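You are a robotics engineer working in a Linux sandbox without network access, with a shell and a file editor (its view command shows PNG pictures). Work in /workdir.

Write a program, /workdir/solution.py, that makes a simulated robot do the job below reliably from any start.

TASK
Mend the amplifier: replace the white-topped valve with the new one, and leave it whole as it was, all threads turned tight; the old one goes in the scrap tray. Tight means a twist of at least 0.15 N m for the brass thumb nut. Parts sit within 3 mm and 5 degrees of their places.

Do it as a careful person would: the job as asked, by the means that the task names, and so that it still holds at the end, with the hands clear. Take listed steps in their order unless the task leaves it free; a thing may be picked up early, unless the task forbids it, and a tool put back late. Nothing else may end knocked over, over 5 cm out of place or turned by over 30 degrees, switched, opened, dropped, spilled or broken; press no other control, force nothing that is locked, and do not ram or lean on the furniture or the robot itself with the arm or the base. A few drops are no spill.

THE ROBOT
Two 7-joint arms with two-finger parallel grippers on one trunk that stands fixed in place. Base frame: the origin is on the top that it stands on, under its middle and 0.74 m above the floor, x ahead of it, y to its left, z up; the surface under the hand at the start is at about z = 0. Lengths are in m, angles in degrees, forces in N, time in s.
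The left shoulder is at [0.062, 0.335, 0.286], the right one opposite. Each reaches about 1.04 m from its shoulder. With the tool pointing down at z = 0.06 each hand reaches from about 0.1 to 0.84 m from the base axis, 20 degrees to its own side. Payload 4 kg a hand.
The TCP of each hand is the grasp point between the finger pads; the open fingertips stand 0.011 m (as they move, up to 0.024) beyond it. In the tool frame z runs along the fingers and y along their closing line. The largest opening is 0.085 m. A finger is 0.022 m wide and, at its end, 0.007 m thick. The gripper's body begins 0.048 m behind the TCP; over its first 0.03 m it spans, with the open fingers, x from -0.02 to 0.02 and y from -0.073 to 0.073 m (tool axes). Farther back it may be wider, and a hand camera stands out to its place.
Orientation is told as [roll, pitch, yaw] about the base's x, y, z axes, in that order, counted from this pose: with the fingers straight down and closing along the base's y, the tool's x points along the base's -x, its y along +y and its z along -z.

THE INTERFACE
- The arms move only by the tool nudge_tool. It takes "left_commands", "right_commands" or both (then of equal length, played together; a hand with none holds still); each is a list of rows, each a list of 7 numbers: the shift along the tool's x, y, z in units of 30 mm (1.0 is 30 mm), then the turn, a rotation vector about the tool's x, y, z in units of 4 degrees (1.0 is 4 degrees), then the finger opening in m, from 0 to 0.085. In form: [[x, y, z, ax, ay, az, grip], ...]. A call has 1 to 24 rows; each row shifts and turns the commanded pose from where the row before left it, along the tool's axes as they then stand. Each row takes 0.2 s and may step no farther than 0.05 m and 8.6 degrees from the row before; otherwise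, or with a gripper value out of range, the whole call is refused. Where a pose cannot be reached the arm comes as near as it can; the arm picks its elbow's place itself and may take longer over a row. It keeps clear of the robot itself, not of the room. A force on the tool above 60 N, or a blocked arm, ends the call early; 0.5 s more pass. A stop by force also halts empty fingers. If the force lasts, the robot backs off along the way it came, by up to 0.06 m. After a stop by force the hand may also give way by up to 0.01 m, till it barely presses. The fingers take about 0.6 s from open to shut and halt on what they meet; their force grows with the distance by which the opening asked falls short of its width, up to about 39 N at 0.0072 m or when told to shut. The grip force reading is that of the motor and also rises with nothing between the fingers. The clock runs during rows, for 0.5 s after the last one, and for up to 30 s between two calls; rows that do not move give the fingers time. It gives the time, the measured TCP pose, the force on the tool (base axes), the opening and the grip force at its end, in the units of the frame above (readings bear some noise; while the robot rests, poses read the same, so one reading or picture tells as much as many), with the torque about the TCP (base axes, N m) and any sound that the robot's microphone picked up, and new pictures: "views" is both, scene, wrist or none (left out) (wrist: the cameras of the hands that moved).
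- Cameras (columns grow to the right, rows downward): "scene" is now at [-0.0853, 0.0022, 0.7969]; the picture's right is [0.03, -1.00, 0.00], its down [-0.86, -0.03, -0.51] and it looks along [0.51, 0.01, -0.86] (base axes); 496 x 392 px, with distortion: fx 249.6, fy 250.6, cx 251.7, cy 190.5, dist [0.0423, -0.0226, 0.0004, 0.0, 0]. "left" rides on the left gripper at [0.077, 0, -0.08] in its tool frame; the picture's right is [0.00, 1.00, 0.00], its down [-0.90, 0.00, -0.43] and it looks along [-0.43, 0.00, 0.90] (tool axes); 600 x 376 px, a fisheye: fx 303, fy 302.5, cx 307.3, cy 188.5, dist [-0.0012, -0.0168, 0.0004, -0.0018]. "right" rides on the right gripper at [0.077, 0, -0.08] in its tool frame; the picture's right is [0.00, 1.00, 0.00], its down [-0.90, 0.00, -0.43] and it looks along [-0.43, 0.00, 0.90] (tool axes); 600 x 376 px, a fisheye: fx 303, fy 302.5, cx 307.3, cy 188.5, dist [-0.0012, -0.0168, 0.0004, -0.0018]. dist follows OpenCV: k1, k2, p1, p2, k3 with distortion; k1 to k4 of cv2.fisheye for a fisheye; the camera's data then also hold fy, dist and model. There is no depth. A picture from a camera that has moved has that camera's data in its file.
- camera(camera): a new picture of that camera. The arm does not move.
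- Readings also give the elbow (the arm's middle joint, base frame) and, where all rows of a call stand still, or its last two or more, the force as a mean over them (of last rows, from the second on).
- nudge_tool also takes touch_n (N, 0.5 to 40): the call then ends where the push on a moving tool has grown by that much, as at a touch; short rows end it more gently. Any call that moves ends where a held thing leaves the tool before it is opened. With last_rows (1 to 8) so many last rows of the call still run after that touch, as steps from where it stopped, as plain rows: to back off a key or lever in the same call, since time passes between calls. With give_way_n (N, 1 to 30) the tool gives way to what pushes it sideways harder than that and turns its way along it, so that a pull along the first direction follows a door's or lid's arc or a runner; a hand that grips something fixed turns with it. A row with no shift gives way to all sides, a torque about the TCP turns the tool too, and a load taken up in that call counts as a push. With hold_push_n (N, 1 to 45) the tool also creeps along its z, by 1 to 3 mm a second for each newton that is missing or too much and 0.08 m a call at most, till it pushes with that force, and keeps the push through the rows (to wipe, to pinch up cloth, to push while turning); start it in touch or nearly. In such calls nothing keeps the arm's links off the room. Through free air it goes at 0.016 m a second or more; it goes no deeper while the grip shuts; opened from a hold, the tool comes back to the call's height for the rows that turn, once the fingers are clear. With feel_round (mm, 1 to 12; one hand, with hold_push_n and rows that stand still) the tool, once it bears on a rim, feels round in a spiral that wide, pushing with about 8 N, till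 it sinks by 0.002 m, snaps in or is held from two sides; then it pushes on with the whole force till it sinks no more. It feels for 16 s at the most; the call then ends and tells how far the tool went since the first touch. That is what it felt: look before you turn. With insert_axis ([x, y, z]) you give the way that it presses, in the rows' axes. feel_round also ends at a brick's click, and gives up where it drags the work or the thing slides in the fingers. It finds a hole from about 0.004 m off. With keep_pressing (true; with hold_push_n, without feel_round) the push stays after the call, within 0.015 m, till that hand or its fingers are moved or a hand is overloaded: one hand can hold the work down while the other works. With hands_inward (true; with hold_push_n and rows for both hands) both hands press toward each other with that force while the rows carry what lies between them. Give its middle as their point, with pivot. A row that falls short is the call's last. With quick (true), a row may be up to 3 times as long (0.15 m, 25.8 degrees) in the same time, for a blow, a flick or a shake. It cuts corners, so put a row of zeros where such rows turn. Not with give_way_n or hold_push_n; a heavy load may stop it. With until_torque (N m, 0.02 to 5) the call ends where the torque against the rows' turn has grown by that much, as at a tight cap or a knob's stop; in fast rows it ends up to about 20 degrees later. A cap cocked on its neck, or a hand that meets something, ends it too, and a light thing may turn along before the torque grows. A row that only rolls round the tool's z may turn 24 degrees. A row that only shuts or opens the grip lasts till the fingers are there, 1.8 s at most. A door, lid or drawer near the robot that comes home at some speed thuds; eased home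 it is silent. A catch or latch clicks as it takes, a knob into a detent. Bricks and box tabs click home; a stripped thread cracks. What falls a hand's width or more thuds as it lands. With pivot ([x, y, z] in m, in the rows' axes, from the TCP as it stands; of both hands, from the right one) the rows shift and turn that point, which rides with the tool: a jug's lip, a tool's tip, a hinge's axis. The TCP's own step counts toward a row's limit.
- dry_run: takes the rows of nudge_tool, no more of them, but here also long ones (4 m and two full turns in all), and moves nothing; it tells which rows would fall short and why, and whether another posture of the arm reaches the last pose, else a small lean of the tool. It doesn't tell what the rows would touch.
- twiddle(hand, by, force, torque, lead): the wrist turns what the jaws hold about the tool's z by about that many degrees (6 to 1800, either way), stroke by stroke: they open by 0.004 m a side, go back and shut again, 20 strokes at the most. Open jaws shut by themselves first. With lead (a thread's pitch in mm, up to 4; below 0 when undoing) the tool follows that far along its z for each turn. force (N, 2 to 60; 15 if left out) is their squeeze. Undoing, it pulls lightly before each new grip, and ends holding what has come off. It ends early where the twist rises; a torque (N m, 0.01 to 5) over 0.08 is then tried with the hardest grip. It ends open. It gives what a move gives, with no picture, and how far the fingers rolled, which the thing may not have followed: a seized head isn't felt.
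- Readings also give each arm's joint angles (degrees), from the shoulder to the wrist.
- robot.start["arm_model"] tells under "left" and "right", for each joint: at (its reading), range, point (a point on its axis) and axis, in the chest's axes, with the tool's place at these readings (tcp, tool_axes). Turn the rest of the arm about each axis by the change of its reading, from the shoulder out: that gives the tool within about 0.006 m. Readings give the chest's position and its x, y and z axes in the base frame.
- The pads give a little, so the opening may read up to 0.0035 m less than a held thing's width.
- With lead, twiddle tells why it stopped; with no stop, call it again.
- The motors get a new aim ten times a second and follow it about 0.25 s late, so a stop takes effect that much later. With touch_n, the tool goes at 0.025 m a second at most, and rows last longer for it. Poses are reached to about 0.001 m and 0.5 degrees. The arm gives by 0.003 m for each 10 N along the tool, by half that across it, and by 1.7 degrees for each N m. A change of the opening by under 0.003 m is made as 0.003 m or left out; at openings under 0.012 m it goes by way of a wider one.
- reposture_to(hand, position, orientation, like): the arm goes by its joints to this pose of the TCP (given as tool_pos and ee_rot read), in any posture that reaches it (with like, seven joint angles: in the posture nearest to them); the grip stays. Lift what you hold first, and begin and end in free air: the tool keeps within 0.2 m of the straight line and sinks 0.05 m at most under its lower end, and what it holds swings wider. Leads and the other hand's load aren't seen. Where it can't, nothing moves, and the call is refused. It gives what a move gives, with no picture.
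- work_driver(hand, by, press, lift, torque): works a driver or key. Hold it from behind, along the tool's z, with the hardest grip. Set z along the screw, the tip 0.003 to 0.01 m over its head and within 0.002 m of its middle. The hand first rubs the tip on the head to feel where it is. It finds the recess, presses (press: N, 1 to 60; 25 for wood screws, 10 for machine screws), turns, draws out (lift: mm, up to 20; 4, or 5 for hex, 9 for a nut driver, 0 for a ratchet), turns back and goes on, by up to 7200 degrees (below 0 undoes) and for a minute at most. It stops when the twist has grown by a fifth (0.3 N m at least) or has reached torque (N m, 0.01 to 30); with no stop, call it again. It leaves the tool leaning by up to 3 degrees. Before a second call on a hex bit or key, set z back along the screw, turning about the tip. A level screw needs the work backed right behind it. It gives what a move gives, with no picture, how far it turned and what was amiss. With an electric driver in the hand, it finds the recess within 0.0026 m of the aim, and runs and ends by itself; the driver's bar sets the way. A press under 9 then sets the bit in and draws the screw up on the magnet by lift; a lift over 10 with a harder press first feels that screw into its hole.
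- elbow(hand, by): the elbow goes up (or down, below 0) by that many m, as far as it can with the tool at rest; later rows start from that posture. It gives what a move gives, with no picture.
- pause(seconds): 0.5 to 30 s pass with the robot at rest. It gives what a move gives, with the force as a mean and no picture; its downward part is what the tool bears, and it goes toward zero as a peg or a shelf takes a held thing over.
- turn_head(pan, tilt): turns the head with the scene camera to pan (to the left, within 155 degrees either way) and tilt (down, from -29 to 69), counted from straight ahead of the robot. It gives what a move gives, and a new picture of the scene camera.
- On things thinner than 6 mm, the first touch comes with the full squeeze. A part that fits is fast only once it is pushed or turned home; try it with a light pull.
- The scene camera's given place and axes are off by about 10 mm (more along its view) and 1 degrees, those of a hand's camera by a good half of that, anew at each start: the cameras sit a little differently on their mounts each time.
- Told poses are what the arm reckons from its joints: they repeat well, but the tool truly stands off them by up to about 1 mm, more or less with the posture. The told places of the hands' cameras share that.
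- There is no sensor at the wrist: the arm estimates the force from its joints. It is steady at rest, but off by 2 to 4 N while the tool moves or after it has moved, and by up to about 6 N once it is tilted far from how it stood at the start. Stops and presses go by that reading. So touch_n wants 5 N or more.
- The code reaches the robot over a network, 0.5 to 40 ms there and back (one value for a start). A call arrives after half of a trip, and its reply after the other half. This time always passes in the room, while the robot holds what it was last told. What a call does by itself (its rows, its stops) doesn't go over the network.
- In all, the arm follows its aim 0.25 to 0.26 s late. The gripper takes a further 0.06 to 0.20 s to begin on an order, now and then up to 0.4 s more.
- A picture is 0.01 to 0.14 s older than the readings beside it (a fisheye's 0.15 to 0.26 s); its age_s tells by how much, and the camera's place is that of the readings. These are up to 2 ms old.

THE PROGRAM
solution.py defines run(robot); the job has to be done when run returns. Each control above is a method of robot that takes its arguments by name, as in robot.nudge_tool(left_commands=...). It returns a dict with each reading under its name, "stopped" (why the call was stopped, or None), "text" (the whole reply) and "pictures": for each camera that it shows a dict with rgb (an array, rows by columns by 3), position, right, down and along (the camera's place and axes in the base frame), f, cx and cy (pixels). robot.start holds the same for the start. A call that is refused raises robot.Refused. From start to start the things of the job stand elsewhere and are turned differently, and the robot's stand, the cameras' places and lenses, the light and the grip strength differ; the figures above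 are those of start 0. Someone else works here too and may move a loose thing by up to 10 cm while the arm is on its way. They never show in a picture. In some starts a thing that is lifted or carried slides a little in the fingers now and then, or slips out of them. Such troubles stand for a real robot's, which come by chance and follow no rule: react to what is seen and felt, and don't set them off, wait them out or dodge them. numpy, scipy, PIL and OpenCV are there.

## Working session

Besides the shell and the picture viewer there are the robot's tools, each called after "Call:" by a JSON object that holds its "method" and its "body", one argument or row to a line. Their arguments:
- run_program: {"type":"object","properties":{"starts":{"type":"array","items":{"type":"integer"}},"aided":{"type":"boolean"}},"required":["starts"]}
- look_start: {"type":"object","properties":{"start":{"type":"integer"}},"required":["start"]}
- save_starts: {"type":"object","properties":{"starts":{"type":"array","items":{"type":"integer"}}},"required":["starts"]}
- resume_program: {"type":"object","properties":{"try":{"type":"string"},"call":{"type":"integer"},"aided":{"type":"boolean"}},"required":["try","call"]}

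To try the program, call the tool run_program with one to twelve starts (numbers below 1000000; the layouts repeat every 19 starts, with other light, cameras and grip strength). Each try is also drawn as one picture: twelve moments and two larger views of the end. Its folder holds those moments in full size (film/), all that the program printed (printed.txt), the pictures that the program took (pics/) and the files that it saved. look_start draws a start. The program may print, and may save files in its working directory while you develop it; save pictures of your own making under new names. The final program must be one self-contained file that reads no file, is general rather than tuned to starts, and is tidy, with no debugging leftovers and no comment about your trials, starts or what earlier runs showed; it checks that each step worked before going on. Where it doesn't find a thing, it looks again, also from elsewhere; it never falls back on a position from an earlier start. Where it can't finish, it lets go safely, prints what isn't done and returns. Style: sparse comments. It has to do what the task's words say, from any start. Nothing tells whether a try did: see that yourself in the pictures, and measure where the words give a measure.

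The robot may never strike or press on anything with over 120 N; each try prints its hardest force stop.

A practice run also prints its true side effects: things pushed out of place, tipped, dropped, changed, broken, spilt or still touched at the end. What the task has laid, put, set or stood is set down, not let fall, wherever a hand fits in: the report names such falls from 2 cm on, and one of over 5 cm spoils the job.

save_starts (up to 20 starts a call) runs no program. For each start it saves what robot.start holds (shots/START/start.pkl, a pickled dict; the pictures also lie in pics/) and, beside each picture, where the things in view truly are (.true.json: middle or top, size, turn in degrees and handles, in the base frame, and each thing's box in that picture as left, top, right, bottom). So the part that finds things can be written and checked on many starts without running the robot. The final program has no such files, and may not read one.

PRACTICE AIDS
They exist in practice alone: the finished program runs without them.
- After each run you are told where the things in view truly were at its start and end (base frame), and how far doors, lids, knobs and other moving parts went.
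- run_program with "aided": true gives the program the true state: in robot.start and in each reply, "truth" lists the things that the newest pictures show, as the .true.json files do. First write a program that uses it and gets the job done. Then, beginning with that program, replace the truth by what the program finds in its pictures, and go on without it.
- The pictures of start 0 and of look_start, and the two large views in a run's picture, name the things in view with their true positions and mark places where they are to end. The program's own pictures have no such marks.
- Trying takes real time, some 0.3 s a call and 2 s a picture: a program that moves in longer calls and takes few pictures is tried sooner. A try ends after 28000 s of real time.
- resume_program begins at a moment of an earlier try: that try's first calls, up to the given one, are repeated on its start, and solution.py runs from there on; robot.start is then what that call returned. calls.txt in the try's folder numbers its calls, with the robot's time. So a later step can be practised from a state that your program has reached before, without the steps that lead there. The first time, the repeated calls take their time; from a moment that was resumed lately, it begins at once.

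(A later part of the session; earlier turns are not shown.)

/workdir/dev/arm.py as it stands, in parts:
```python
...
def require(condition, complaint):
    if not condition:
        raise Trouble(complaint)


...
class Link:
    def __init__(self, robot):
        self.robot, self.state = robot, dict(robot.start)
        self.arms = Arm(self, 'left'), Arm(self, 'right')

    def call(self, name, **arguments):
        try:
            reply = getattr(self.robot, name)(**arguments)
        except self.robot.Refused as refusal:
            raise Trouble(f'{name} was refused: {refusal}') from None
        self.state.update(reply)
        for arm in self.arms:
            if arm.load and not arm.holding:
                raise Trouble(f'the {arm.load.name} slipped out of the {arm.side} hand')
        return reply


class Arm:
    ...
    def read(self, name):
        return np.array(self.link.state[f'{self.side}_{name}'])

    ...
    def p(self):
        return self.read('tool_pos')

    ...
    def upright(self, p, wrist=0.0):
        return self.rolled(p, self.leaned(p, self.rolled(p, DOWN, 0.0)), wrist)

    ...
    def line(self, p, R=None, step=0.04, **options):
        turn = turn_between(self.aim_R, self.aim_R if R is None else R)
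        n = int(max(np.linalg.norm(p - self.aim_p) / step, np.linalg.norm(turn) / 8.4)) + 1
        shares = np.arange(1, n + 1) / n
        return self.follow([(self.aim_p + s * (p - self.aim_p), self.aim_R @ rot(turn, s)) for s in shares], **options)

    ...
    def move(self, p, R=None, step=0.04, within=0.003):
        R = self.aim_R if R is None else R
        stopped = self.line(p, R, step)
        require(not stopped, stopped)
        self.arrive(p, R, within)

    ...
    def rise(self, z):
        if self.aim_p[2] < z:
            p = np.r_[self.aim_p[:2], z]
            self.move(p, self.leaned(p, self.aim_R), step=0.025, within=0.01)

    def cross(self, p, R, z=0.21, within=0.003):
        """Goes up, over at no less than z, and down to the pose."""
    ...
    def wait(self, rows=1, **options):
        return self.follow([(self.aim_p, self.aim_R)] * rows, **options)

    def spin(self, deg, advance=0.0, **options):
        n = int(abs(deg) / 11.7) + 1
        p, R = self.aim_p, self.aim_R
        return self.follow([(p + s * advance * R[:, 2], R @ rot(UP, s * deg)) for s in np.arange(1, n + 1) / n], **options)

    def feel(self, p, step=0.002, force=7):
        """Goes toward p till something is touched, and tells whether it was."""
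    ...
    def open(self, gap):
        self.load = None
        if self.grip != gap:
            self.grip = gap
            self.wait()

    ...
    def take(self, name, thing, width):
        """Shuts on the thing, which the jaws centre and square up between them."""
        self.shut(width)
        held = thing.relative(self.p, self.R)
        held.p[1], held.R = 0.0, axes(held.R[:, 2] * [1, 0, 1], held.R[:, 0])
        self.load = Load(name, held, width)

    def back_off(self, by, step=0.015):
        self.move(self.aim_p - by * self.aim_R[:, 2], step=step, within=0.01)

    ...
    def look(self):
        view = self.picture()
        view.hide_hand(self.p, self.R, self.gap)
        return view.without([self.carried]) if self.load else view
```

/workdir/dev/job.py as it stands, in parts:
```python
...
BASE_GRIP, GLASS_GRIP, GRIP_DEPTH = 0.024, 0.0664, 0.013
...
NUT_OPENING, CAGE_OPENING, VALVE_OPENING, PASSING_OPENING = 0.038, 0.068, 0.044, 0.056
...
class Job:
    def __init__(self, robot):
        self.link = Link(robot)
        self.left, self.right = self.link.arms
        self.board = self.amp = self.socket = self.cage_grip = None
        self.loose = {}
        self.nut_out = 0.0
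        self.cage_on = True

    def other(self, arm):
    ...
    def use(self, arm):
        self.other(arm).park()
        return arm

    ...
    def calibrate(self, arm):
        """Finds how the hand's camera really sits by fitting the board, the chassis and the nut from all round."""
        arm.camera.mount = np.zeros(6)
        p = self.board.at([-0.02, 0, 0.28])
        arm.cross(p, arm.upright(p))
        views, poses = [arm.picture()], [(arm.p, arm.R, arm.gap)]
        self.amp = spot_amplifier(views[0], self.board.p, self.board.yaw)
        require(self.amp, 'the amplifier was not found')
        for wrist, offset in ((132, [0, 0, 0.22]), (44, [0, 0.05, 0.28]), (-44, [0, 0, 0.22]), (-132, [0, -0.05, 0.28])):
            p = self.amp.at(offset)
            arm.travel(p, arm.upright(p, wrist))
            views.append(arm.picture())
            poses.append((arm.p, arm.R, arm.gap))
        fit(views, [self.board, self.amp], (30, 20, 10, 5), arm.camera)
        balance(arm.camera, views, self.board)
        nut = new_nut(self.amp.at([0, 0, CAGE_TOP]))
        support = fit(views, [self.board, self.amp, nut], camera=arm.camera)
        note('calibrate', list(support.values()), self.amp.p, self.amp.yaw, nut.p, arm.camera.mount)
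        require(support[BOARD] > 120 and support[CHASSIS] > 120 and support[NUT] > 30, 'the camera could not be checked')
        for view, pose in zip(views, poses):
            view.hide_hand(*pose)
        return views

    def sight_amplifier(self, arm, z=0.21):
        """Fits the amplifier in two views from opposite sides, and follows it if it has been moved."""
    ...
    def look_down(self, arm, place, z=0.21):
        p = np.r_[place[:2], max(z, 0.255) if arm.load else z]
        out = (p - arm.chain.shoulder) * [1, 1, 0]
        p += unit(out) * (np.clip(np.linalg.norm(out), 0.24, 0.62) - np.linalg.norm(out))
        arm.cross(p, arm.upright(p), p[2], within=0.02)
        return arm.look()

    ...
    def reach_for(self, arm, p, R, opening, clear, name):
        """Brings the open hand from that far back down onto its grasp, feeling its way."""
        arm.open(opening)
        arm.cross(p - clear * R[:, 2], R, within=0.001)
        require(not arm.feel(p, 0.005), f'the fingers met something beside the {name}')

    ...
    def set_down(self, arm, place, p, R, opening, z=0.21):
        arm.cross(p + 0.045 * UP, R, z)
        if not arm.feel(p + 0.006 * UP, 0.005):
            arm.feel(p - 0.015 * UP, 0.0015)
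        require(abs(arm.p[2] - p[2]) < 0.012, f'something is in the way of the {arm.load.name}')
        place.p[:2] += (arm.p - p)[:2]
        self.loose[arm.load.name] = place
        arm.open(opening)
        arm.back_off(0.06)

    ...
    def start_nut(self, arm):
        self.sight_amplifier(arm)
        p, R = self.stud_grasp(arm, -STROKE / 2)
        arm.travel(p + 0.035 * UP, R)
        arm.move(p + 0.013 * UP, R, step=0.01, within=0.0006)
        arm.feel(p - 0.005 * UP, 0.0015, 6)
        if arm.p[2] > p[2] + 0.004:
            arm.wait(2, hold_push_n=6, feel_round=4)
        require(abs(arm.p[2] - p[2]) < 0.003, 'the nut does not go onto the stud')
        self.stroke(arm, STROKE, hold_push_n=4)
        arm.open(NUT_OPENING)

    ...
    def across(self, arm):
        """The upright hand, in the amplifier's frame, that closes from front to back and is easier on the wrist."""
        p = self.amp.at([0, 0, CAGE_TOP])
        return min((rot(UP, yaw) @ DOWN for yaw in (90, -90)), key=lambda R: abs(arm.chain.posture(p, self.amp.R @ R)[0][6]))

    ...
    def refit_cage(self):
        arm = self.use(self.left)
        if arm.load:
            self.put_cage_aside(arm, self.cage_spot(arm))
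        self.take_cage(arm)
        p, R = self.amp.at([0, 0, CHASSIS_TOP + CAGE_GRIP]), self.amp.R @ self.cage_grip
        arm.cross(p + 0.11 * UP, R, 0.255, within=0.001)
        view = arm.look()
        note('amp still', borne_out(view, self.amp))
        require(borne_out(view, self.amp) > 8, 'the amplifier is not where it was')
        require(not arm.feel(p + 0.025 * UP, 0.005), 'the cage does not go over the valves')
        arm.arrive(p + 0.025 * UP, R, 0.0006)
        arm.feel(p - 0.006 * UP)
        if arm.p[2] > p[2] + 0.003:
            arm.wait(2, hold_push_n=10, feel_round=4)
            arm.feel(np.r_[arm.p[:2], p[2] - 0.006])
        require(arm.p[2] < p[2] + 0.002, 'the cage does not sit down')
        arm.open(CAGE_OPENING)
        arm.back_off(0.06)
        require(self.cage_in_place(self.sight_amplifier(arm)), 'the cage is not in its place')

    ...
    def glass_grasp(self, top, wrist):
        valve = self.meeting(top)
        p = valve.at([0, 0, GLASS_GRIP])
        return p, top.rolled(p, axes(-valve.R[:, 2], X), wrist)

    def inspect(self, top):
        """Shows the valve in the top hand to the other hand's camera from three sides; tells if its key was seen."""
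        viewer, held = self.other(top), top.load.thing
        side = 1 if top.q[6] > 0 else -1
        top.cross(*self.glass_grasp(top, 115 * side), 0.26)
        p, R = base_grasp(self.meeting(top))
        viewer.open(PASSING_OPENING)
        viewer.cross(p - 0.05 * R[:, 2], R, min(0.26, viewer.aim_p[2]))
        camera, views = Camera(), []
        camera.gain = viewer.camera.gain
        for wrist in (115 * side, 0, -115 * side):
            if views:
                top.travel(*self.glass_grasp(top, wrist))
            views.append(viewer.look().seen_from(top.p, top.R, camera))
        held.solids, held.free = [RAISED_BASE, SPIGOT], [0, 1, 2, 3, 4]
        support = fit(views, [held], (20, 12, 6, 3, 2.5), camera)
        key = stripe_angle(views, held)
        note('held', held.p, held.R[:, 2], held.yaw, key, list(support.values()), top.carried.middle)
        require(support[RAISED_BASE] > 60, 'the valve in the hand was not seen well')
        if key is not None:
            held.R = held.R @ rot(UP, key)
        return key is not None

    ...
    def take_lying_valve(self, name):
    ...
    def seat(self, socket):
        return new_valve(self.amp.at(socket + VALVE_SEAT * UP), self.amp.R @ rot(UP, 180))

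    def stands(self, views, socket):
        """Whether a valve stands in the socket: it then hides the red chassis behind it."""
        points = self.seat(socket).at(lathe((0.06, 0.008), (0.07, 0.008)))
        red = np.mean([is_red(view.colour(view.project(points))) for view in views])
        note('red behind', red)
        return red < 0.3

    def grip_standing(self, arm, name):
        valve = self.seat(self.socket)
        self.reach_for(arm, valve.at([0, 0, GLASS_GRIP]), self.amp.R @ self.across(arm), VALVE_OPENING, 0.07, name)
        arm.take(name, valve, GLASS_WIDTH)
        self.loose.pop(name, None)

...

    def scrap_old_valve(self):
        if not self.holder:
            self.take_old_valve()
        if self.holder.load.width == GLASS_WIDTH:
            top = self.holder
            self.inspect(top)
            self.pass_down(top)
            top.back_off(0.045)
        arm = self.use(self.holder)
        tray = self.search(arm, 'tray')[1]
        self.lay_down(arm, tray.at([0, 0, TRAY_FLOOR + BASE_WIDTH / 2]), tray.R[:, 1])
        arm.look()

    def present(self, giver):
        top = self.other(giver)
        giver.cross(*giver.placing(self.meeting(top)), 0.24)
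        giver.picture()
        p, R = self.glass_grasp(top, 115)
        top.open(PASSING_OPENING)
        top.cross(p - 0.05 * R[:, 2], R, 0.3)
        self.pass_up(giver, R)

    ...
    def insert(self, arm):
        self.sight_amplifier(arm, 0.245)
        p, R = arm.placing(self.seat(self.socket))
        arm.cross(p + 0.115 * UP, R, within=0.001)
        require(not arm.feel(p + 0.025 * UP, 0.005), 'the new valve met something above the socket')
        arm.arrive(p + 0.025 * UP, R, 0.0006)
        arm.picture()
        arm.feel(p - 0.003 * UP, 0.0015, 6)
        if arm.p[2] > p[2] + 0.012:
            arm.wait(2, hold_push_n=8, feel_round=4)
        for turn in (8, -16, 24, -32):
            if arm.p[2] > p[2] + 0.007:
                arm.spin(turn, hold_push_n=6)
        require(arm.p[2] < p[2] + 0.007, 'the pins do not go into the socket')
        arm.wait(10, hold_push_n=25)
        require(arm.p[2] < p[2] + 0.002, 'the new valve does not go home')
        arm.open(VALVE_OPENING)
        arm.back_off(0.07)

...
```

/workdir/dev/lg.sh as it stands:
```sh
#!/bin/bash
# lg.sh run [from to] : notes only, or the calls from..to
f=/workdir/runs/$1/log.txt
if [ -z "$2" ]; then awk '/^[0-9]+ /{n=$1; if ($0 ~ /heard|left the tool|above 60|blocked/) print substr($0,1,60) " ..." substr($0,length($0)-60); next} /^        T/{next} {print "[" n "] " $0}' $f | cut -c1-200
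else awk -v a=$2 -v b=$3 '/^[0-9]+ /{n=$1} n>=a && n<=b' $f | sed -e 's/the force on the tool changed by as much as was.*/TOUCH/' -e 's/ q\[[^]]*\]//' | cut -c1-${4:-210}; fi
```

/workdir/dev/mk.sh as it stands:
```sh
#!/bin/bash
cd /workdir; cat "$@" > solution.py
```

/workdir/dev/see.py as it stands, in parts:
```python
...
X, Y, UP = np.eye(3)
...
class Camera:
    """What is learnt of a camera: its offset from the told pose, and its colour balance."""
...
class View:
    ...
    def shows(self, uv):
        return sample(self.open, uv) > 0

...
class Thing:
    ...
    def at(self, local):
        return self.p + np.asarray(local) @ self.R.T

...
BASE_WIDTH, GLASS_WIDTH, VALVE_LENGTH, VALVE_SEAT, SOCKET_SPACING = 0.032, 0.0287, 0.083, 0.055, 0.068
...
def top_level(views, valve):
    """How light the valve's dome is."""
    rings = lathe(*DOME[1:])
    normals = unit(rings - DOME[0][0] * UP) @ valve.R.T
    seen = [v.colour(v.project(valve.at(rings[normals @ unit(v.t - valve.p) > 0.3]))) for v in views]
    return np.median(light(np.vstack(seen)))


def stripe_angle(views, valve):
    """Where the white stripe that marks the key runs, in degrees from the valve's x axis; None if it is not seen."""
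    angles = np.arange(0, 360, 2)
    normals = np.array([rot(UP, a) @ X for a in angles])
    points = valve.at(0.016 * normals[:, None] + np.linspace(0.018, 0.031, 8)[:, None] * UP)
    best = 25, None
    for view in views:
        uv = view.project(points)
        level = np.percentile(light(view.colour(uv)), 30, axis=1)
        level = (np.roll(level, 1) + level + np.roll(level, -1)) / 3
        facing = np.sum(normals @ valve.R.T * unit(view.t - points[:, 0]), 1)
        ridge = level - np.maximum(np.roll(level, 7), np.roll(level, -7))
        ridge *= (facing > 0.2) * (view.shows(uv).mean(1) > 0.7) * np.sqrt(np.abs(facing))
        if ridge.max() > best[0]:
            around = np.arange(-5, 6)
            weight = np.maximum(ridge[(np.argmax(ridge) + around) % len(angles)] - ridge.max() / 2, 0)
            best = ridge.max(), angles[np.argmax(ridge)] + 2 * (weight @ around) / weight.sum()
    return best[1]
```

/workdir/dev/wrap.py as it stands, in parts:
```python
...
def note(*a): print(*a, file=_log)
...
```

View /workdir/v/a.png

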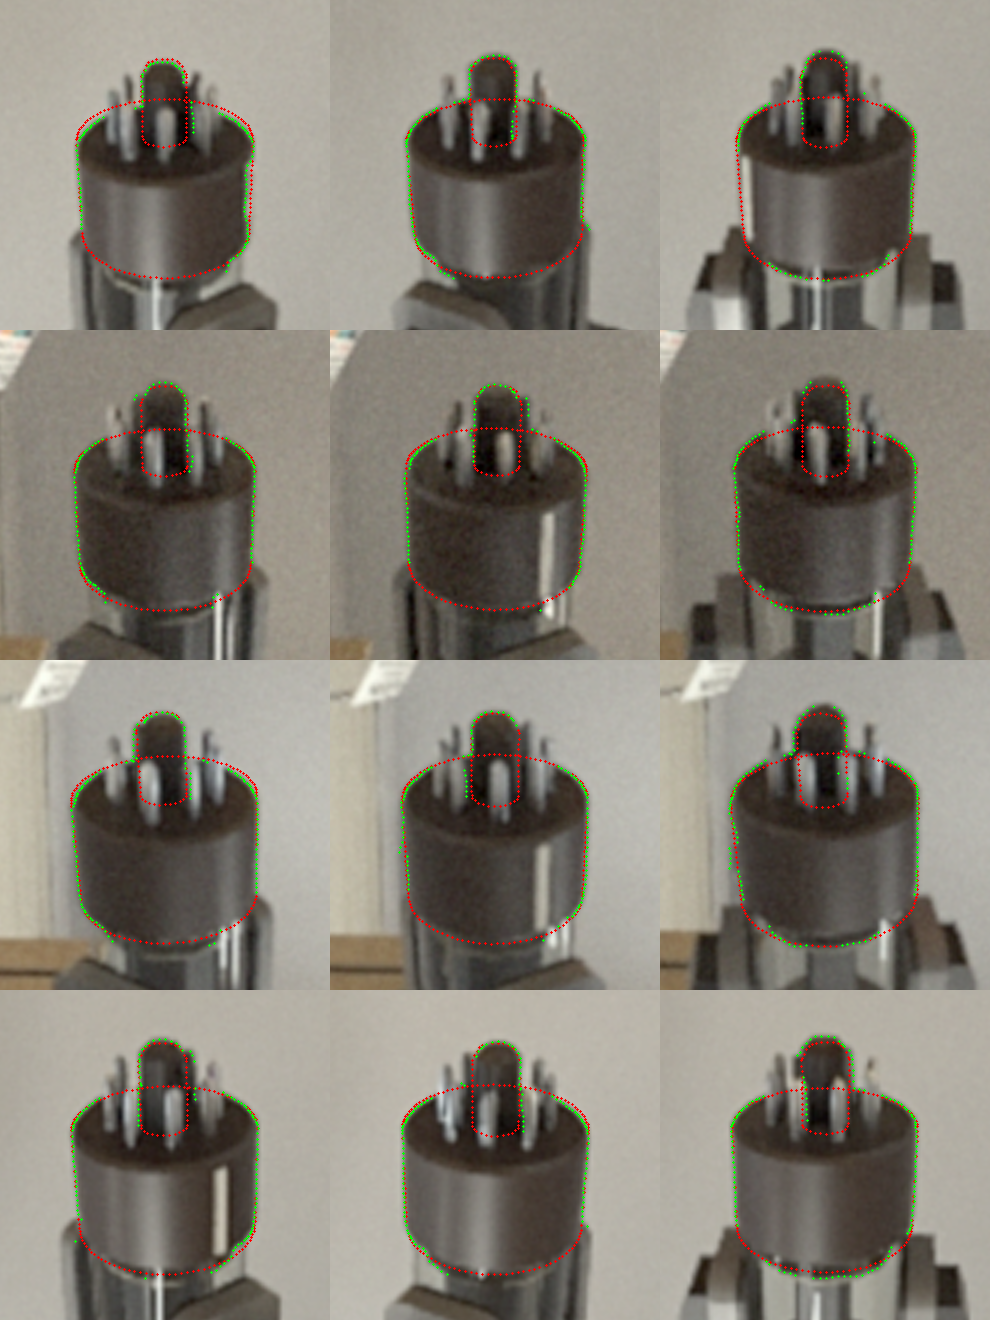

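```bash
cd /workdir && python3 - <<'EOF'
s=open('dev/see.py').read()
s=s.replace("    best = 25, None\n","    best = 45, None\n").replace("(facing > 0.2) * (view.shows(uv).mean(1) > 0.7) * np.sqrt(np.abs(facing))","(facing > 0.45) * (view.shows(uv).mean(1) > 0.7)")
s=s.replace("        if ridge.max() > best[0]:","        note('ridge', ridge.max())\n        if ridge.max() > best[0]:")
open('dev/see.py','w').write(s)
a=open('dev/arm.py').read()
a=a.replace("self.robot, self.state = robot, dict(robot.start)\n","self.robot, self.state, self.snaps = robot, dict(robot.start), 0\n")
a=a.replace("        self.state.update(reply)\n","        self.state.update(reply)\n        self.snaps += any(line.startswith('heard') and 'snap' in line for line in reply['text'].splitlines())\n")
a=a.replace("        if self.aim_p[2] < z:\n","        if self.aim_p[2] < z - 0.004:\n")
open('dev/arm.py','w').write(a)
j=open('dev/job.py').read()
j=j.replace("((132, [0, 0, 0.22]), (44, [0, 0.05, 0.28]), (-44, [0, 0, 0.22]), (-132, [0, -0.05, 0.28])):\n            p = self.amp.at(offset)",
 "((135, 0, 0.22), (45, 0.12, 0.26), (45, -0.12, 0.26), (-45, 0, 0.22), (-135, -0.12, 0.26), (-135, 0.12, 0.26)):\n            p = self.amp.at([0, y, z])").replace("for wrist, offset in","for wrist, y, z in")
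j=j.replace('''        arm.cross(p, arm.upright(p), p[2], within=0.02)
        return arm.look()''','''        p += 0.025 * arm.upright(p)[:, 0] * [1, 1, 0]
        arm.cross(p, arm.upright(p), p[2], within=0.02)
        return arm.look()''')
j=j.replace('''from three sides''','from four sides').replace("top.cross(*self.glass_grasp(top, 115 * side), 0.26)","top.cross(*self.glass_grasp(top, 135 * side), 0.26)")
j=j.replace('''        camera, views = Camera(), []
        camera.gain = viewer.camera.gain
        for wrist in (115 * side, 0, -115 * side):''','''        camera, views = Camera(viewer.camera.gain, np.repeat([0.0007, 0.004], 3)), []
        for wrist in side * np.array([135, 45, -45, -135]):''')
j=j.replace("p, R = self.glass_grasp(top, 115)","p, R = self.glass_grasp(top, 135)")
j=j.replace('''        arm.feel(p - 0.003 * UP, 0.0015, 6)
        if arm.p[2] > p[2] + 0.012:
            arm.wait(2, hold_push_n=8, feel_round=4)
        for turn in (8, -16, 24, -32):
            if arm.p[2] > p[2] + 0.007:
                arm.spin(turn, hold_push_n=6)
        require(arm.p[2] < p[2] + 0.007, 'the pins do not go into the socket')
        arm.wait(10, hold_push_n=25)
        require(arm.p[2] < p[2] + 0.002, 'the new valve does not go home')
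''','''        snaps = self.link.snaps
        arm.feel(p - 0.004 * UP, 0.0015, 6)
        if arm.p[2] > p[2] + 0.0085:
            arm.wait(2, hold_push_n=8, feel_round=4)
        require(arm.p[2] < p[2] + 0.0085, 'the pins do not go into the socket')
        for force in (25, 32):
            if self.link.snaps == snaps or force == 25:
                arm.wait(10, hold_push_n=force)
        require(self.link.snaps > snaps, 'the new valve does not snap home')
''')
j=j.replace('''        if not self.holder:
            self.take_lying_valve('new valve')
''','''        if not self.holder:
            self.take_valve('new valve', self.tried_socket and self.sight_amplifier(self.use(self.left)))
''')
j=j.replace('''        arm.cross(p + 0.115 * UP, R, within=0.001)
''','''        arm.cross(p + 0.115 * UP, R, within=0.001)
        self.tried_socket = True
''').replace("        self.cage_on = True\n","        self.tried_socket = False\n")
j=j[:j.index("    def grip_standing")]+'''    def take_valve(self, name, views):
        """Draws it from the socket if the left hand's views show it there, or else picks it up where it lies."""
        if not views or not self.stands(views, self.socket):
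            return self.take_lying_valve(name)
        arm, valve = self.left, self.seat(self.socket)
        self.reach_for(arm, valve.at([0, 0, GLASS_GRIP]), self.amp.R @ self.across(arm), VALVE_OPENING, 0.07, name)
        arm.take(name, valve, GLASS_WIDTH)
        self.loose.pop(name, None)
        arm.back_off(0.02, 0.003)
        arm.back_off(0.11)

    def take_old_valve(self):
        views = self.sight_amplifier(self.use(self.left))
        if self.socket is None:
            sockets = sorted((side * SOCKET_SPACING / 2 * Y for side in (1, -1)), key=lambda s: top_level(views, self.seat(s)))
            plain, white = (top_level(views, self.seat(socket)) for socket in sockets)
            note('domes', plain, white, sockets[1])
            require(white > 1.5 * plain, 'neither valve has a white top')
            self.socket = sockets[1]
        self.take_valve('old valve', views)

'''+j[j.index("    def scrap_old_valve"):]
j=j.replace("require(abs(arm.p[2] - p[2]) < 0.012, f'something","require(abs(arm.p[2] - p[2]) < 0.014, f'something")
j=j.replace('''        if arm.p[2] > p[2] + 0.004:
            arm.wait(2, hold_push_n=6, feel_round=4)
        require(abs(arm.p[2] - p[2]) < 0.003, 'the nut''','''        if arm.p[2] > p[2] + 0.007:
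            arm.wait(2, hold_push_n=6, feel_round=4)
        require(-0.003 < arm.p[2] - p[2] < 0.007, 'the nut''')
j=j.replace("arm.move(p + 0.013 * UP, R, step=0.01, within=0.0006)","arm.move(p + 0.018 * UP, R, step=0.01, within=0.0006)")
j=j.replace('''        if arm.p[2] > p[2] + 0.003:
            arm.wait(2, hold_push_n=10, feel_round=4)
            arm.feel(np.r_[arm.p[:2], p[2] - 0.006])
        require(arm.p[2] < p[2] + 0.002, 'the cage''','''        if arm.p[2] > p[2] + 0.003:
            arm.wait(2, hold_push_n=10, feel_round=4)
            arm.feel(np.r_[arm.p[:2], p[2] - 0.006])
        require(arm.p[2] < p[2] + 0.01, 'the cage''')
open('dev/job.py','w').write(j)
EOF
dev/mk.sh dev/see.py dev/arm.py dev/job.py dev/wrap.py; python3 -c "import ast;ast.parse(open('solution.py').read())"
```

```text
(no output)
```

Call:
{"method": "run_program", "body": {
  "starts": [4,5,6,7,8,9,10,11],
  "aided": true
}}

```text
start 4: the program ran to its end; ended at 806 s after 402 calls; force stops 0; side effects: none; picture: runs/020_start4/film.png
truly, at the start (base frame, m): black valve cage middle [0.321, -0.01, 0.105], turned -90.0 degrees; valve middle [0.321, 0.024, 0.097], turned -90.0 degrees; valve middle [0.152, -0.24, 0.015], turned 26.0 degrees; brass thumb nut middle [0.321, -0.01, 0.152], turned -90.0 degrees; white-topped valve middle [0.321, -0.044, 0.097], turned -90.0 degrees; scrap tray top [0.285, 0.195, 0.013], turned -90.0 degrees; valve amplifier middle [0.349, -0.01, 0.084], turned -90.0 degrees; scrap tray middle [0.285, 0.195, 0.021], turned -90.0 degrees; blue parts board middle [0.345, -0.01, 0.013], turned -90.0 degrees; amplifier leaflet middle [0.611, -0.092, 0.133], turned -90.0 degrees
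truly, at the end (base frame, m): black valve cage middle [0.322, -0.01, 0.105], turned -90.0 degrees; valve middle [0.322, 0.024, 0.097], turned -90.0 degrees; valve middle [0.322, -0.044, 0.097], turned -88.0 degrees; brass thumb nut middle [0.322, -0.01, 0.151], turned -1.0 degrees; white-topped valve middle [0.289, 0.194, 0.028], turned 16.0 degrees; scrap tray top [0.285, 0.195, 0.013], turned -90.0 degrees; valve amplifier middle [0.35, -0.01, 0.084], turned -90.0 degrees; blue parts board middle [0.346, -0.01, 0.013], turned -90.0 degrees; scrap tray middle [0.285, 0.195, 0.021], turned -90.0 degrees; amplifier leaflet middle [0.611, -0.092, 0.133], turned -90.0 degrees
refit_cage: the cage is not where it was
Done.

start 5: the program ran to its end; ended at 817 s after 372 calls; force stops 0; side effects: none; picture: runs/020_start5/film.png
truly, at the start (base frame, m): black valve cage middle [0.321, -0.01, 0.105], turned -90.0 degrees; valve middle [0.321, 0.024, 0.097], turned -90.0 degrees; valve middle [0.185, -0.227, 0.015], turned -24.0 degrees; brass thumb nut middle [0.321, -0.01, 0.152], turned -90.0 degrees; white-topped valve middle [0.321, -0.044, 0.097], turned -90.0 degrees; scrap tray top [0.285, 0.195, 0.013], turned -90.0 degrees; valve amplifier middle [0.349, -0.01, 0.084], turned -90.0 degrees; amplifier leaflet middle [0.603, -0.002, 0.133], turned -89.0 degrees; scrap tray middle [0.285, 0.195, 0.021], turned -90.0 degrees; blue parts board middle [0.345, -0.01, 0.013], turned -90.0 degrees
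truly, at the end (base frame, m): black valve cage middle [0.32, -0.011, 0.105], turned -90.0 degrees; valve middle [0.321, 0.024, 0.097], turned -90.0 degrees; valve middle [0.321, -0.044, 0.097], turned -88.0 degrees; brass thumb nut middle [0.321, -0.01, 0.151], turned 88.0 degrees; white-topped valve middle [0.286, 0.196, 0.028], turned 17.0 degrees; scrap tray top [0.285, 0.195, 0.013], turned -90.0 degrees; valve amplifier middle [0.349, -0.01, 0.084], turned -90.0 degrees; blue parts board middle [0.345, -0.01, 0.013], turned -90.0 degrees; amplifier leaflet middle [0.603, -0.002, 0.133], turned -89.0 degrees; scrap tray middle [0.285, 0.195, 0.021], turned -90.0 degrees
refit_nut: the left hand shut to 0.0000 m instead of 0.0252 m
Done.

start 6: the program ran to its end; ended at 578 s after 324 calls; force stops 0; side effects: none; picture: runs/020_start6/film.png
truly, at the start (base frame, m): black valve cage middle [0.221, -0.01, 0.105], turned -90.0 degrees; valve middle [0.221, 0.024, 0.097], turned -90.0 degrees; valve middle [0.278, -0.212, 0.025], turned -137.0 degrees; brass thumb nut middle [0.221, -0.01, 0.152], turned -90.0 degrees; white-topped valve middle [0.221, -0.044, 0.097], turned -90.0 degrees; scrap tray top [0.185, 0.195, 0.013], turned -90.0 degrees; amplifier leaflet middle [0.501, -0.007, 0.133], turned -91.0 degrees; valve amplifier middle [0.249, -0.01, 0.084], turned -90.0 degrees; scrap tray middle [0.185, 0.195, 0.021], turned -90.0 degrees
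truly, at the end (base frame, m): black valve cage middle [0.329, 0.189, 0.049], turned -90.0 degrees; valve middle [0.221, 0.024, 0.097], turned -90.0 degrees; valve middle [0.221, -0.044, 0.097], turned -90.0 degrees; brass thumb nut middle [0.337, -0.241, 0.016], turned -103.0 degrees; white-topped valve middle [0.186, 0.213, 0.031], turned 36.0 degrees; scrap tray top [0.185, 0.195, 0.013], turned -90.0 degrees; valve amplifier middle [0.249, -0.01, 0.084], turned -90.0 degrees; blue parts board middle [0.245, -0.01, 0.013], turned -90.0 degrees; amplifier leaflet middle [0.501, -0.007, 0.133], turned -91.0 degrees
refit_cage: the left hand did not get where it was sent
refit_cage: the left hand did not get where it was sent
refit_cage: the left hand did not get where it was sent
Not done: refit cage, refit nut, finish

start 7: the program ran to its end; ended at 377 s after 190 calls; force stops 0; side effects: none; picture: runs/020_start7/film.png
truly, at the start (base frame, m): black valve cage middle [0.271, 0.04, 0.105], turned -90.0 degrees; valve middle [0.271, 0.074, 0.097], turned -90.0 degrees; valve middle [0.177, -0.204, 0.025], turned -57.0 degrees; brass thumb nut middle [0.271, 0.04, 0.152], turned -90.0 degrees; white-topped valve middle [0.271, 0.006, 0.097], turned -90.0 degrees; scrap tray top [0.235, 0.245, 0.013], turned -90.0 degrees; amplifier leaflet middle [0.563, 0.015, 0.133], turned -91.0 degrees; valve amplifier middle [0.299, 0.04, 0.084], turned -90.0 degrees; scrap tray middle [0.235, 0.245, 0.021], turned -90.0 degrees; blue parts board middle [0.295, 0.04, 0.013], turned -90.0 degrees
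truly, at the end (base frame, m): black valve cage middle [0.378, 0.239, 0.049], turned -90.0 degrees; valve middle [0.271, 0.074, 0.097], turned -90.0 degrees; valve middle [0.182, -0.201, 0.024], turned 21.0 degrees; brass thumb nut middle [0.345, -0.15, 0.016], turned 0.0 degrees; white-topped valve middle [0.243, 0.246, 0.028], turned 14.0 degrees; scrap tray top [0.235, 0.245, 0.013], turned -90.0 degrees; blue parts board middle [0.295, 0.04, 0.013], turned -90.0 degrees; valve amplifier middle [0.299, 0.04, 0.084], turned -90.0 degrees; scrap tray middle [0.235, 0.245, 0.021], turned -90.0 degrees; amplifier leaflet middle [0.563, 0.015, 0.133], turned -91.0 degrees
fit_new_valve: the new valve is not where it was
fit_new_valve: the left hand did not get where it was sent
fit_new_valve: the new valve is not where it was
Not done: fit new valve, refit cage, refit nut, finish

start 8: the program ran to its end; ended at 379 s after 196 calls; force stops 0; side effects: none; picture: runs/020_start8/film.png
truly, at the start (base frame, m): black valve cage middle [0.271, 0.04, 0.105], turned -90.0 degrees; valve middle [0.271, 0.074, 0.097], turned -90.0 degrees; valve middle [0.155, -0.219, 0.021], turned 139.0 degrees; brass thumb nut middle [0.271, 0.04, 0.152], turned -90.0 degrees; white-topped valve middle [0.271, 0.006, 0.097], turned -90.0 degrees; scrap tray top [0.235, 0.245, 0.013], turned -90.0 degrees; valve amplifier middle [0.299, 0.04, 0.084], turned -90.0 degrees; amplifier leaflet middle [0.552, 0.061, 0.133], turned -92.0 degrees; blue parts board middle [0.295, 0.04, 0.013], turned -90.0 degrees; scrap tray middle [0.235, 0.245, 0.021], turned -90.0 degrees
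truly, at the end (base frame, m): black valve cage middle [0.377, 0.238, 0.049], turned -90.0 degrees; valve middle [0.271, 0.074, 0.097], turned -90.0 degrees; valve middle [0.081, -0.248, 0.015], turned 105.0 degrees; brass thumb nut middle [0.347, -0.151, 0.016], turned 0.0 degrees; white-topped valve middle [0.24, 0.243, 0.028], turned 16.0 degrees; scrap tray top [0.235, 0.245, 0.013], turned -90.0 degrees; valve amplifier middle [0.299, 0.04, 0.084], turned -90.0 degrees; blue parts board middle [0.295, 0.04, 0.013], turned -90.0 degrees
fit_new_valve: the new valve slipped out of the left hand
fit_new_valve: the left hand did not get where it was sent
fit_new_valve: the left hand did not get where it was sent
Not done: fit new valve, refit cage, refit nut, finish

start 9: the program ran to its end; ended at 625 s after 353 calls; force stops 0; side effects: none; picture: runs/020_start9/film.png
truly, at the start (base frame, m): black valve cage middle [0.221, -0.01, 0.105], turned -90.0 degrees; valve middle [0.221, 0.024, 0.097], turned -90.0 degrees; valve middle [0.26, -0.344, 0.015], turned 156.0 degrees; brass thumb nut middle [0.221, -0.01, 0.152], turned -90.0 degrees; white-topped valve middle [0.221, -0.044, 0.097], turned -90.0 degrees; scrap tray top [0.185, 0.195, 0.013], turned -90.0 degrees; valve amplifier middle [0.249, -0.01, 0.084], turned -90.0 degrees; amplifier leaflet middle [0.509, -0.086, 0.133], turned -90.0 degrees; scrap tray middle [0.185, 0.195, 0.021], turned -90.0 degrees; blue parts board middle [0.245, -0.01, 0.013], turned -90.0 degrees
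truly, at the end (base frame, m): black valve cage middle [0.326, 0.19, 0.049], turned -90.0 degrees; valve middle [0.221, 0.025, 0.097], turned -90.0 degrees; valve middle [0.221, -0.043, 0.097], turned -76.0 degrees; brass thumb nut middle [0.289, -0.203, 0.016], turned -99.0 degrees; white-topped valve middle [0.186, 0.194, 0.028], turned 16.0 degrees; scrap tray top [0.185, 0.196, 0.013], turned -90.0 degrees; valve amplifier middle [0.249, -0.009, 0.084], turned -90.0 degrees; blue parts board middle [0.245, -0.009, 0.013], turned -90.0 degrees; amplifier leaflet middle [0.509, -0.086, 0.133], turned -90.0 degrees
remove_nut: the nut slipped out of the left hand
fit_new_valve: the new valve slipped out of the left hand
refit_cage: the left hand did not get where it was sent
refit_cage: the left hand did not get where it was sent
refit_cage: the left hand did not get where it was sent
Not done: refit cage, refit nut, finish

start 10: the program ran to its end; ended at 808 s after 361 calls; force stops 0; side effects: none; picture: runs/020_start10/film.png
truly, at the start (base frame, m): black valve cage middle [0.271, 0.04, 0.105], turned -90.0 degrees; valve middle [0.271, 0.074, 0.097], turned -90.0 degrees; valve middle [0.173, -0.228, 0.024], turned 177.0 degrees; brass thumb nut middle [0.271, 0.04, 0.152], turned -90.0 degrees; white-topped valve middle [0.271, 0.006, 0.097], turned -90.0 degrees; scrap tray top [0.235, 0.245, 0.013], turned -90.0 degrees; valve amplifier middle [0.299, 0.04, 0.084], turned -90.0 degrees; amplifier leaflet middle [0.549, 0.0, 0.133], turned -87.0 degrees; scrap tray middle [0.235, 0.245, 0.021], turned -90.0 degrees; blue parts board middle [0.295, 0.04, 0.013], turned -90.0 degrees
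truly, at the end (base frame, m): black valve cage middle [0.272, 0.04, 0.105], turned -90.0 degrees; valve middle [0.271, 0.074, 0.097], turned -90.0 degrees; valve middle [0.271, 0.006, 0.097], turned -89.0 degrees; brass thumb nut middle [0.271, 0.04, 0.151], turned 143.0 degrees; white-topped valve middle [0.24, 0.263, 0.028], turned 16.0 degrees; scrap tray top [0.235, 0.248, 0.013], turned -90.0 degrees; valve amplifier middle [0.299, 0.04, 0.084], turned -90.0 degrees; blue parts board middle [0.295, 0.04, 0.013], turned -90.0 degrees; amplifier leaflet middle [0.549, 0.0, 0.133], turned -87.0 degrees; scrap tray middle [0.235, 0.248, 0.021], turned -90.0 degrees
refit_nut: the left hand shut to 0.0000 m instead of 0.0252 m
Done.

start 11: the program ran to its end; ended at 642 s after 386 calls; force stops 0; side effects: none; picture: runs/020_start11/film.png
truly, at the start (base frame, m): black valve cage middle [0.271, -0.06, 0.105], turned -90.0 degrees; valve middle [0.271, -0.026, 0.097], turned -90.0 degrees; valve middle [0.276, -0.253, 0.025], turned 117.0 degrees; brass thumb nut middle [0.271, -0.06, 0.152], turned -90.0 degrees; white-topped valve middle [0.271, -0.094, 0.097], turned -90.0 degrees; scrap tray top [0.235, 0.145, 0.013], turned -90.0 degrees; valve amplifier middle [0.299, -0.06, 0.084], turned -90.0 degrees; amplifier leaflet middle [0.555, -0.045, 0.133], turned -87.0 degrees; blue parts board middle [0.295, -0.06, 0.013], turned -90.0 degrees
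truly, at the end (base frame, m): black valve cage middle [0.271, -0.06, 0.105], turned -90.0 degrees; valve middle [0.271, -0.026, 0.097], turned -90.0 degrees; valve middle [0.271, -0.094, 0.097], turned -88.0 degrees; brass thumb nut middle [0.36, -0.239, 0.016], turned -93.0 degrees; white-topped valve middle [0.234, 0.162, 0.028], turned 16.0 degrees; scrap tray top [0.235, 0.147, 0.013], turned -90.0 degrees; valve amplifier middle [0.299, -0.06, 0.084], turned -90.0 degrees; blue parts board middle [0.295, -0.06, 0.013], turned -90.0 degrees; amplifier leaflet middle [0.555, -0.045, 0.133], turned -87.0 degrees
refit_cage: the cage is not where it was
refit_nut: the nut is not where it was
refit_nut: the nut slipped out of the left hand
refit_nut: the nut was not found
Not done: refit nut, finish
```

```bash
cd /workdir; for s in 4 5 6; do echo == $s; dev/lg.sh 020_start$s | grep -v "ridge\|\] amp \[" | cut -c1-170; done
```

```text
== 4
[18] calibrate [472, 331, 2, 113] [ 0.3209 -0.0077  0.    ] 0.01965657263521822 [ 0.3208 -0.0081  0.145 ] [-0.0013  0.0011  0.0041 -0.0047  0.006  -0.004 ]
[35] calibrate [530, 433, 1, 124] [ 0.322  -0.0099  0.    ] -0.02117144622076457 [ 0.3216 -0.01    0.145 ] [ 0.0019  0.0002  0.0085 -0.0071  0.0088  0.0003]
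[35] top level new valve 64.90637
[43] nut [ 0.3216 -0.0103  0.145 ] 58
[109] cage [ 0.3219 -0.0106  0.0661] -0.23131884925267115 189
[131] domes 49.55664 175.05774 [-0.    -0.034 -0.   ]
[131] red behind 0.0
137 285.1 take_old_valve.take_valve.back_off.move L7  [322.3 ...0.3] F[-0.9,0.1,-0.5] g28.8 q[55,30,-0,99,0,51,34] heard: pop
[150] held [-0.0015  0.      0.0665] [ 0.0011 -0.0084 -1.    ] 90.30765764786705 0.7024882188106872 [289, 68] [0.3293 0.0048 0.268 ]
[160] found tray [0.288  0.1973 0.0165] 0.9067764042938418 0.0
[171] top level new valve 115.27763
[171] found new valve [ 0.1526 -0.2384  0.0157] 110.0837863311876 110.0837863311876
[179] top level new valve 88.09907
[179] valve [ 0.151  -0.241   0.0157] 115.86471610450916
[204] held [-0.0012  0.0007  0.0635] [ 0.0045 -0.0097 -0.9999] 74.85867498154832 0.7094342685751529 [298, 66] [ 0.3299 -0.0052  0.2684]
[204] off 164.14923425311008
[225] held [ 0.0016 -0.0008  0.0641] [-0.0059  0.0189 -0.9998] -142.16706016338662 305.22989645659567 [313, 83] [ 0.3288 -0.0061  0.2672]
[225] off 2.6039174800671105
243 467.0 fit_new_valve.insert.wait R10 {'hold_push_n': 25}  ... F[-2.5,-4.8,25.9] g28.8 q[58,25,14,114,-8,41,53] heard: snap
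[255] cage [ 0.3186 -0.0092  0.0637] -0.15249695263971041 22
[267] found cage [0.4294 0.1893 0.049 ] -0.19403154687219948 0.0
[271] close cage [0.4302 0.1979 0.009 ] -0.05076913778044904 74 (array([0.4293, 0.1901, 0.009 ]), np.float64(-0.027214064436904255))
[271] TROUBLE the cage is not where it was
[279] cage [ 0.3187 -0.0095  0.0643] 0.05714534658656162 29
[291] found cage [0.429  0.1894 0.049 ] -0.6479591582868358 0.0
[294] close cage [0.4298 0.1915 0.009 ] 0.038237082346124884 86 (array([0.4302, 0.1979, 0.009 ]), np.float64(-0.05076913778044904))
[294] both cage [0.4294 0.1902 0.009 ] -0.23137763128268493
[308] amp still 49
[322] cage [ 0.3226 -0.01    0.0664] -0.40267289004385926 206
[328] nut [ 0.3223 -0.0102  0.1498] 0
[330] found nut [ 0.3983 -0.2045  0.0155] 0.0 0.0
[334] close nut [ 0.3976 -0.2028  0.009 ] 0.0 29 (array([ 0.3966, -0.2018,  0.009 ]), np.float64(0.0))
[334] both nut [ 0.3975 -0.2028  0.009 ] 0.0
[393] nut out 0.5119444444444435
[401] nut [ 0.3224 -0.0105  0.145 ] 51
[401] cage [ 0.323  -0.0101  0.066 ] -0.3542112372966036 195
[402] cpu 8.390376593
== 5
[19] calibrate [447, 379, 2, 165] [ 0.3208 -0.0083  0.    ] 0.08734444523819931 [ 0.3202 -0.0088  0.145 ] [-0.0004  0.0032  0.0087 -0.0015  0.0011  0.0075]
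[36] calibrate [559, 421, 21, 125] [ 0.3218 -0.0101  0.    ] 0.2046093708627487 [ 0.3213 -0.01    0.145 ] [ 0.0028 -0.0025 -0.0084 -0.0056 -0.0039 -0.0041]
[36] top level new valve 80.89675
[42] nut [ 0.3213 -0.0107  0.145 ] 64
[108] cage [ 0.3214 -0.0109  0.0663] -0.0052586845809405825 200
[127] domes 36.462112 148.01381 [-0.    -0.034 -0.   ]
[127] red behind 0.0
133 293.1 take_old_valve.take_valve.back_off.move L7  [322.2 ....4] F[-0.6,-0.4,-0.6] g28.9 q[52,30,-5,98,3,51,32] heard: pop
[146] held [-0.0011 -0.0003  0.0653] [ 0.0063  0.0034 -1.    ] 89.81205807803866 -0.13319238846567352 [240, 66] [0.3302 0.0058 0.2683]
[156] found tray [0.2862 0.1976 0.0165] 0.4663620816390394 0.0
[167] top level new valve 77.61435
[167] found new valve [ 0.1838 -0.2305  0.0157] -104.57812114328988 -104.57812114328988
[175] top level new valve 92.63208
[175] valve [ 0.186  -0.2285  0.0157] -103.95529094127718
[202] held [-0.0009  0.0011  0.065 ] [ 0.0063 -0.0227 -0.9997] 74.24532878037148 247.50236761728115 [344, 83] [ 0.3298 -0.0051  0.2672]
[202] off -83.24760456140156
[223] held [-0.0004 -0.0007  0.066 ] [-0.0039  0.0223 -0.9997] -19.338833470229613 70.96417658944338 [335, 88] [ 0.3292 -0.0051  0.2658]
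[223] off -0.3118699103796416
239 469.5 fit_new_valve.insert.wait R10 {'hold_push_n': 25}  ... F[-4.1,-6.7,25.6] g28.9 q[41,26,-10,113,8,42,35] heard: snap
[250] cage [ 0.3178 -0.0104  0.0664] 0.32688160306838054 21
[262] found cage [0.4266 0.1897 0.049 ] -0.21724199840589214 0.0
[266] close cage [0.4275 0.1908 0.009 ] 0.02279611686090869 79 (array([0.4279, 0.1898, 0.009 ]), np.float64(0.2529193205076697))
[266] both cage [0.4274 0.19   0.009 ] 0.20666506039044816
[277] amp still 48
[291] cage [ 0.321  -0.011   0.0663] 0.5030261116152548 211
[297] nut [ 0.3213 -0.0106  0.1498] 0
[299] found nut [ 0.3959 -0.2018  0.0155] 0.0 0.0
[303] close nut [ 0.3961 -0.2008  0.009 ] 0.0 28 (array([ 0.3974, -0.2016,  0.009 ]), np.float64(0.0))
[303] both nut [ 0.396 -0.201  0.009] 0.0
[308] TROUBLE the left hand shut to 0.0000 m instead of 0.0252 m
[317] nut [ 0.3214 -0.0107  0.1498] 0
[321] found nut [ 0.4501 -0.2427  0.0155] 0.0 0.0
[325] close nut [ 0.4511 -0.2416  0.009 ] 0.0 33 (array([ 0.396, -0.201,  0.009]), np.float64(0.0))
[325] both nut [ 0.4502 -0.2424  0.009 ] 0.0
[363] nut out 0.18277777777777834
[371] nut [ 0.3211 -0.0105  0.145 ] 52
[371] cage [ 0.3208 -0.0111  0.0664] 0.46028544046783715 198
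[372] cpu 7.391397761
== 6
[18] calibrate [516, 331, 1, 150] [ 0.221  -0.0087  0.    ] -0.06860353336476661 [ 0.2211 -0.0094  0.145 ] [0.0013 0.0035 0.0012 0.0023 0.0055 0.0114]
[35] calibrate [546, 405, 5, 124] [ 0.2217 -0.0104  0.    ] 0.10027688495068351 [ 0.2216 -0.0105  0.145 ] [ 0.0059 -0.0039 -0.0052 -0.0097 -0.002   0.0055]
[35] top level new valve 52.705505
[43] nut [ 0.2214 -0.0107  0.145 ] 42
[109] cage [ 0.2215 -0.0108  0.0667] 0.048013541484502986 218
[130] domes 42.15844 171.74243 [-0.    -0.034 -0.   ]
[130] red behind 0.0
138 288.4 take_old_valve.take_valve.back_off.move L7  [220.6 ....8] F[-1.4,0.0,-2.2] g28.8 q[69,25,4,108,-2,47,26] heard: pop
[151] held [-0.0009  0.0005  0.0639] [-0.0001 -0.0081 -1.    ] 89.73166991446908 1.9086602679297093 [182, 57] [0.3308 0.0056 0.2692]
[161] found tray [0.1857 0.2137 0.0165] 0.21100893846519073 0.0
[171] top level new valve 61.56275
[171] found new valve [ 0.2811 -0.2174  0.0247] -139.40272004508873 -139.40272004508873
[179] top level new valve 67.94001
[179] valve [ 0.2819 -0.2187  0.0247] -139.51318368287562
[209] held [0.0011 0.0017 0.066 ] [ 0.0031 -0.033  -0.9995] 75.0152404426924 248.76112701063226 [301, 60] [ 0.3303 -0.0075  0.2658]
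[209] off -83.73621065464708
[230] held [0.0023 0.0002 0.0669] [-0.0281 -0.0063 -0.9996] -18.234524415093443 71.33613679026696 [298, 82] [ 0.3305 -0.0075  0.2654]
[230] off 0.444700115555861
249 468.6 fit_new_valve.insert.wait R10 {'hold_push_n': 25}  ...] F[-2.2,-6.8,24.8] g28.8 q[54,20,-8,122,5,39,24] heard: snap
[262] cage [ 0.2191 -0.0146  0.0679] 1.280358713776056 16
[278] TROUBLE the left hand did not get where it was sent
[285] cage [ 0.2187 -0.0157  0.0685] 0.11619563571423402 16
[301] TROUBLE the left hand did not get where it was sent
[308] cage [ 0.2202 -0.0108  0.0753] 0.24304560421660806 20
[324] TROUBLE the left hand did not get where it was sent
[324] cpu 8.360740314
```

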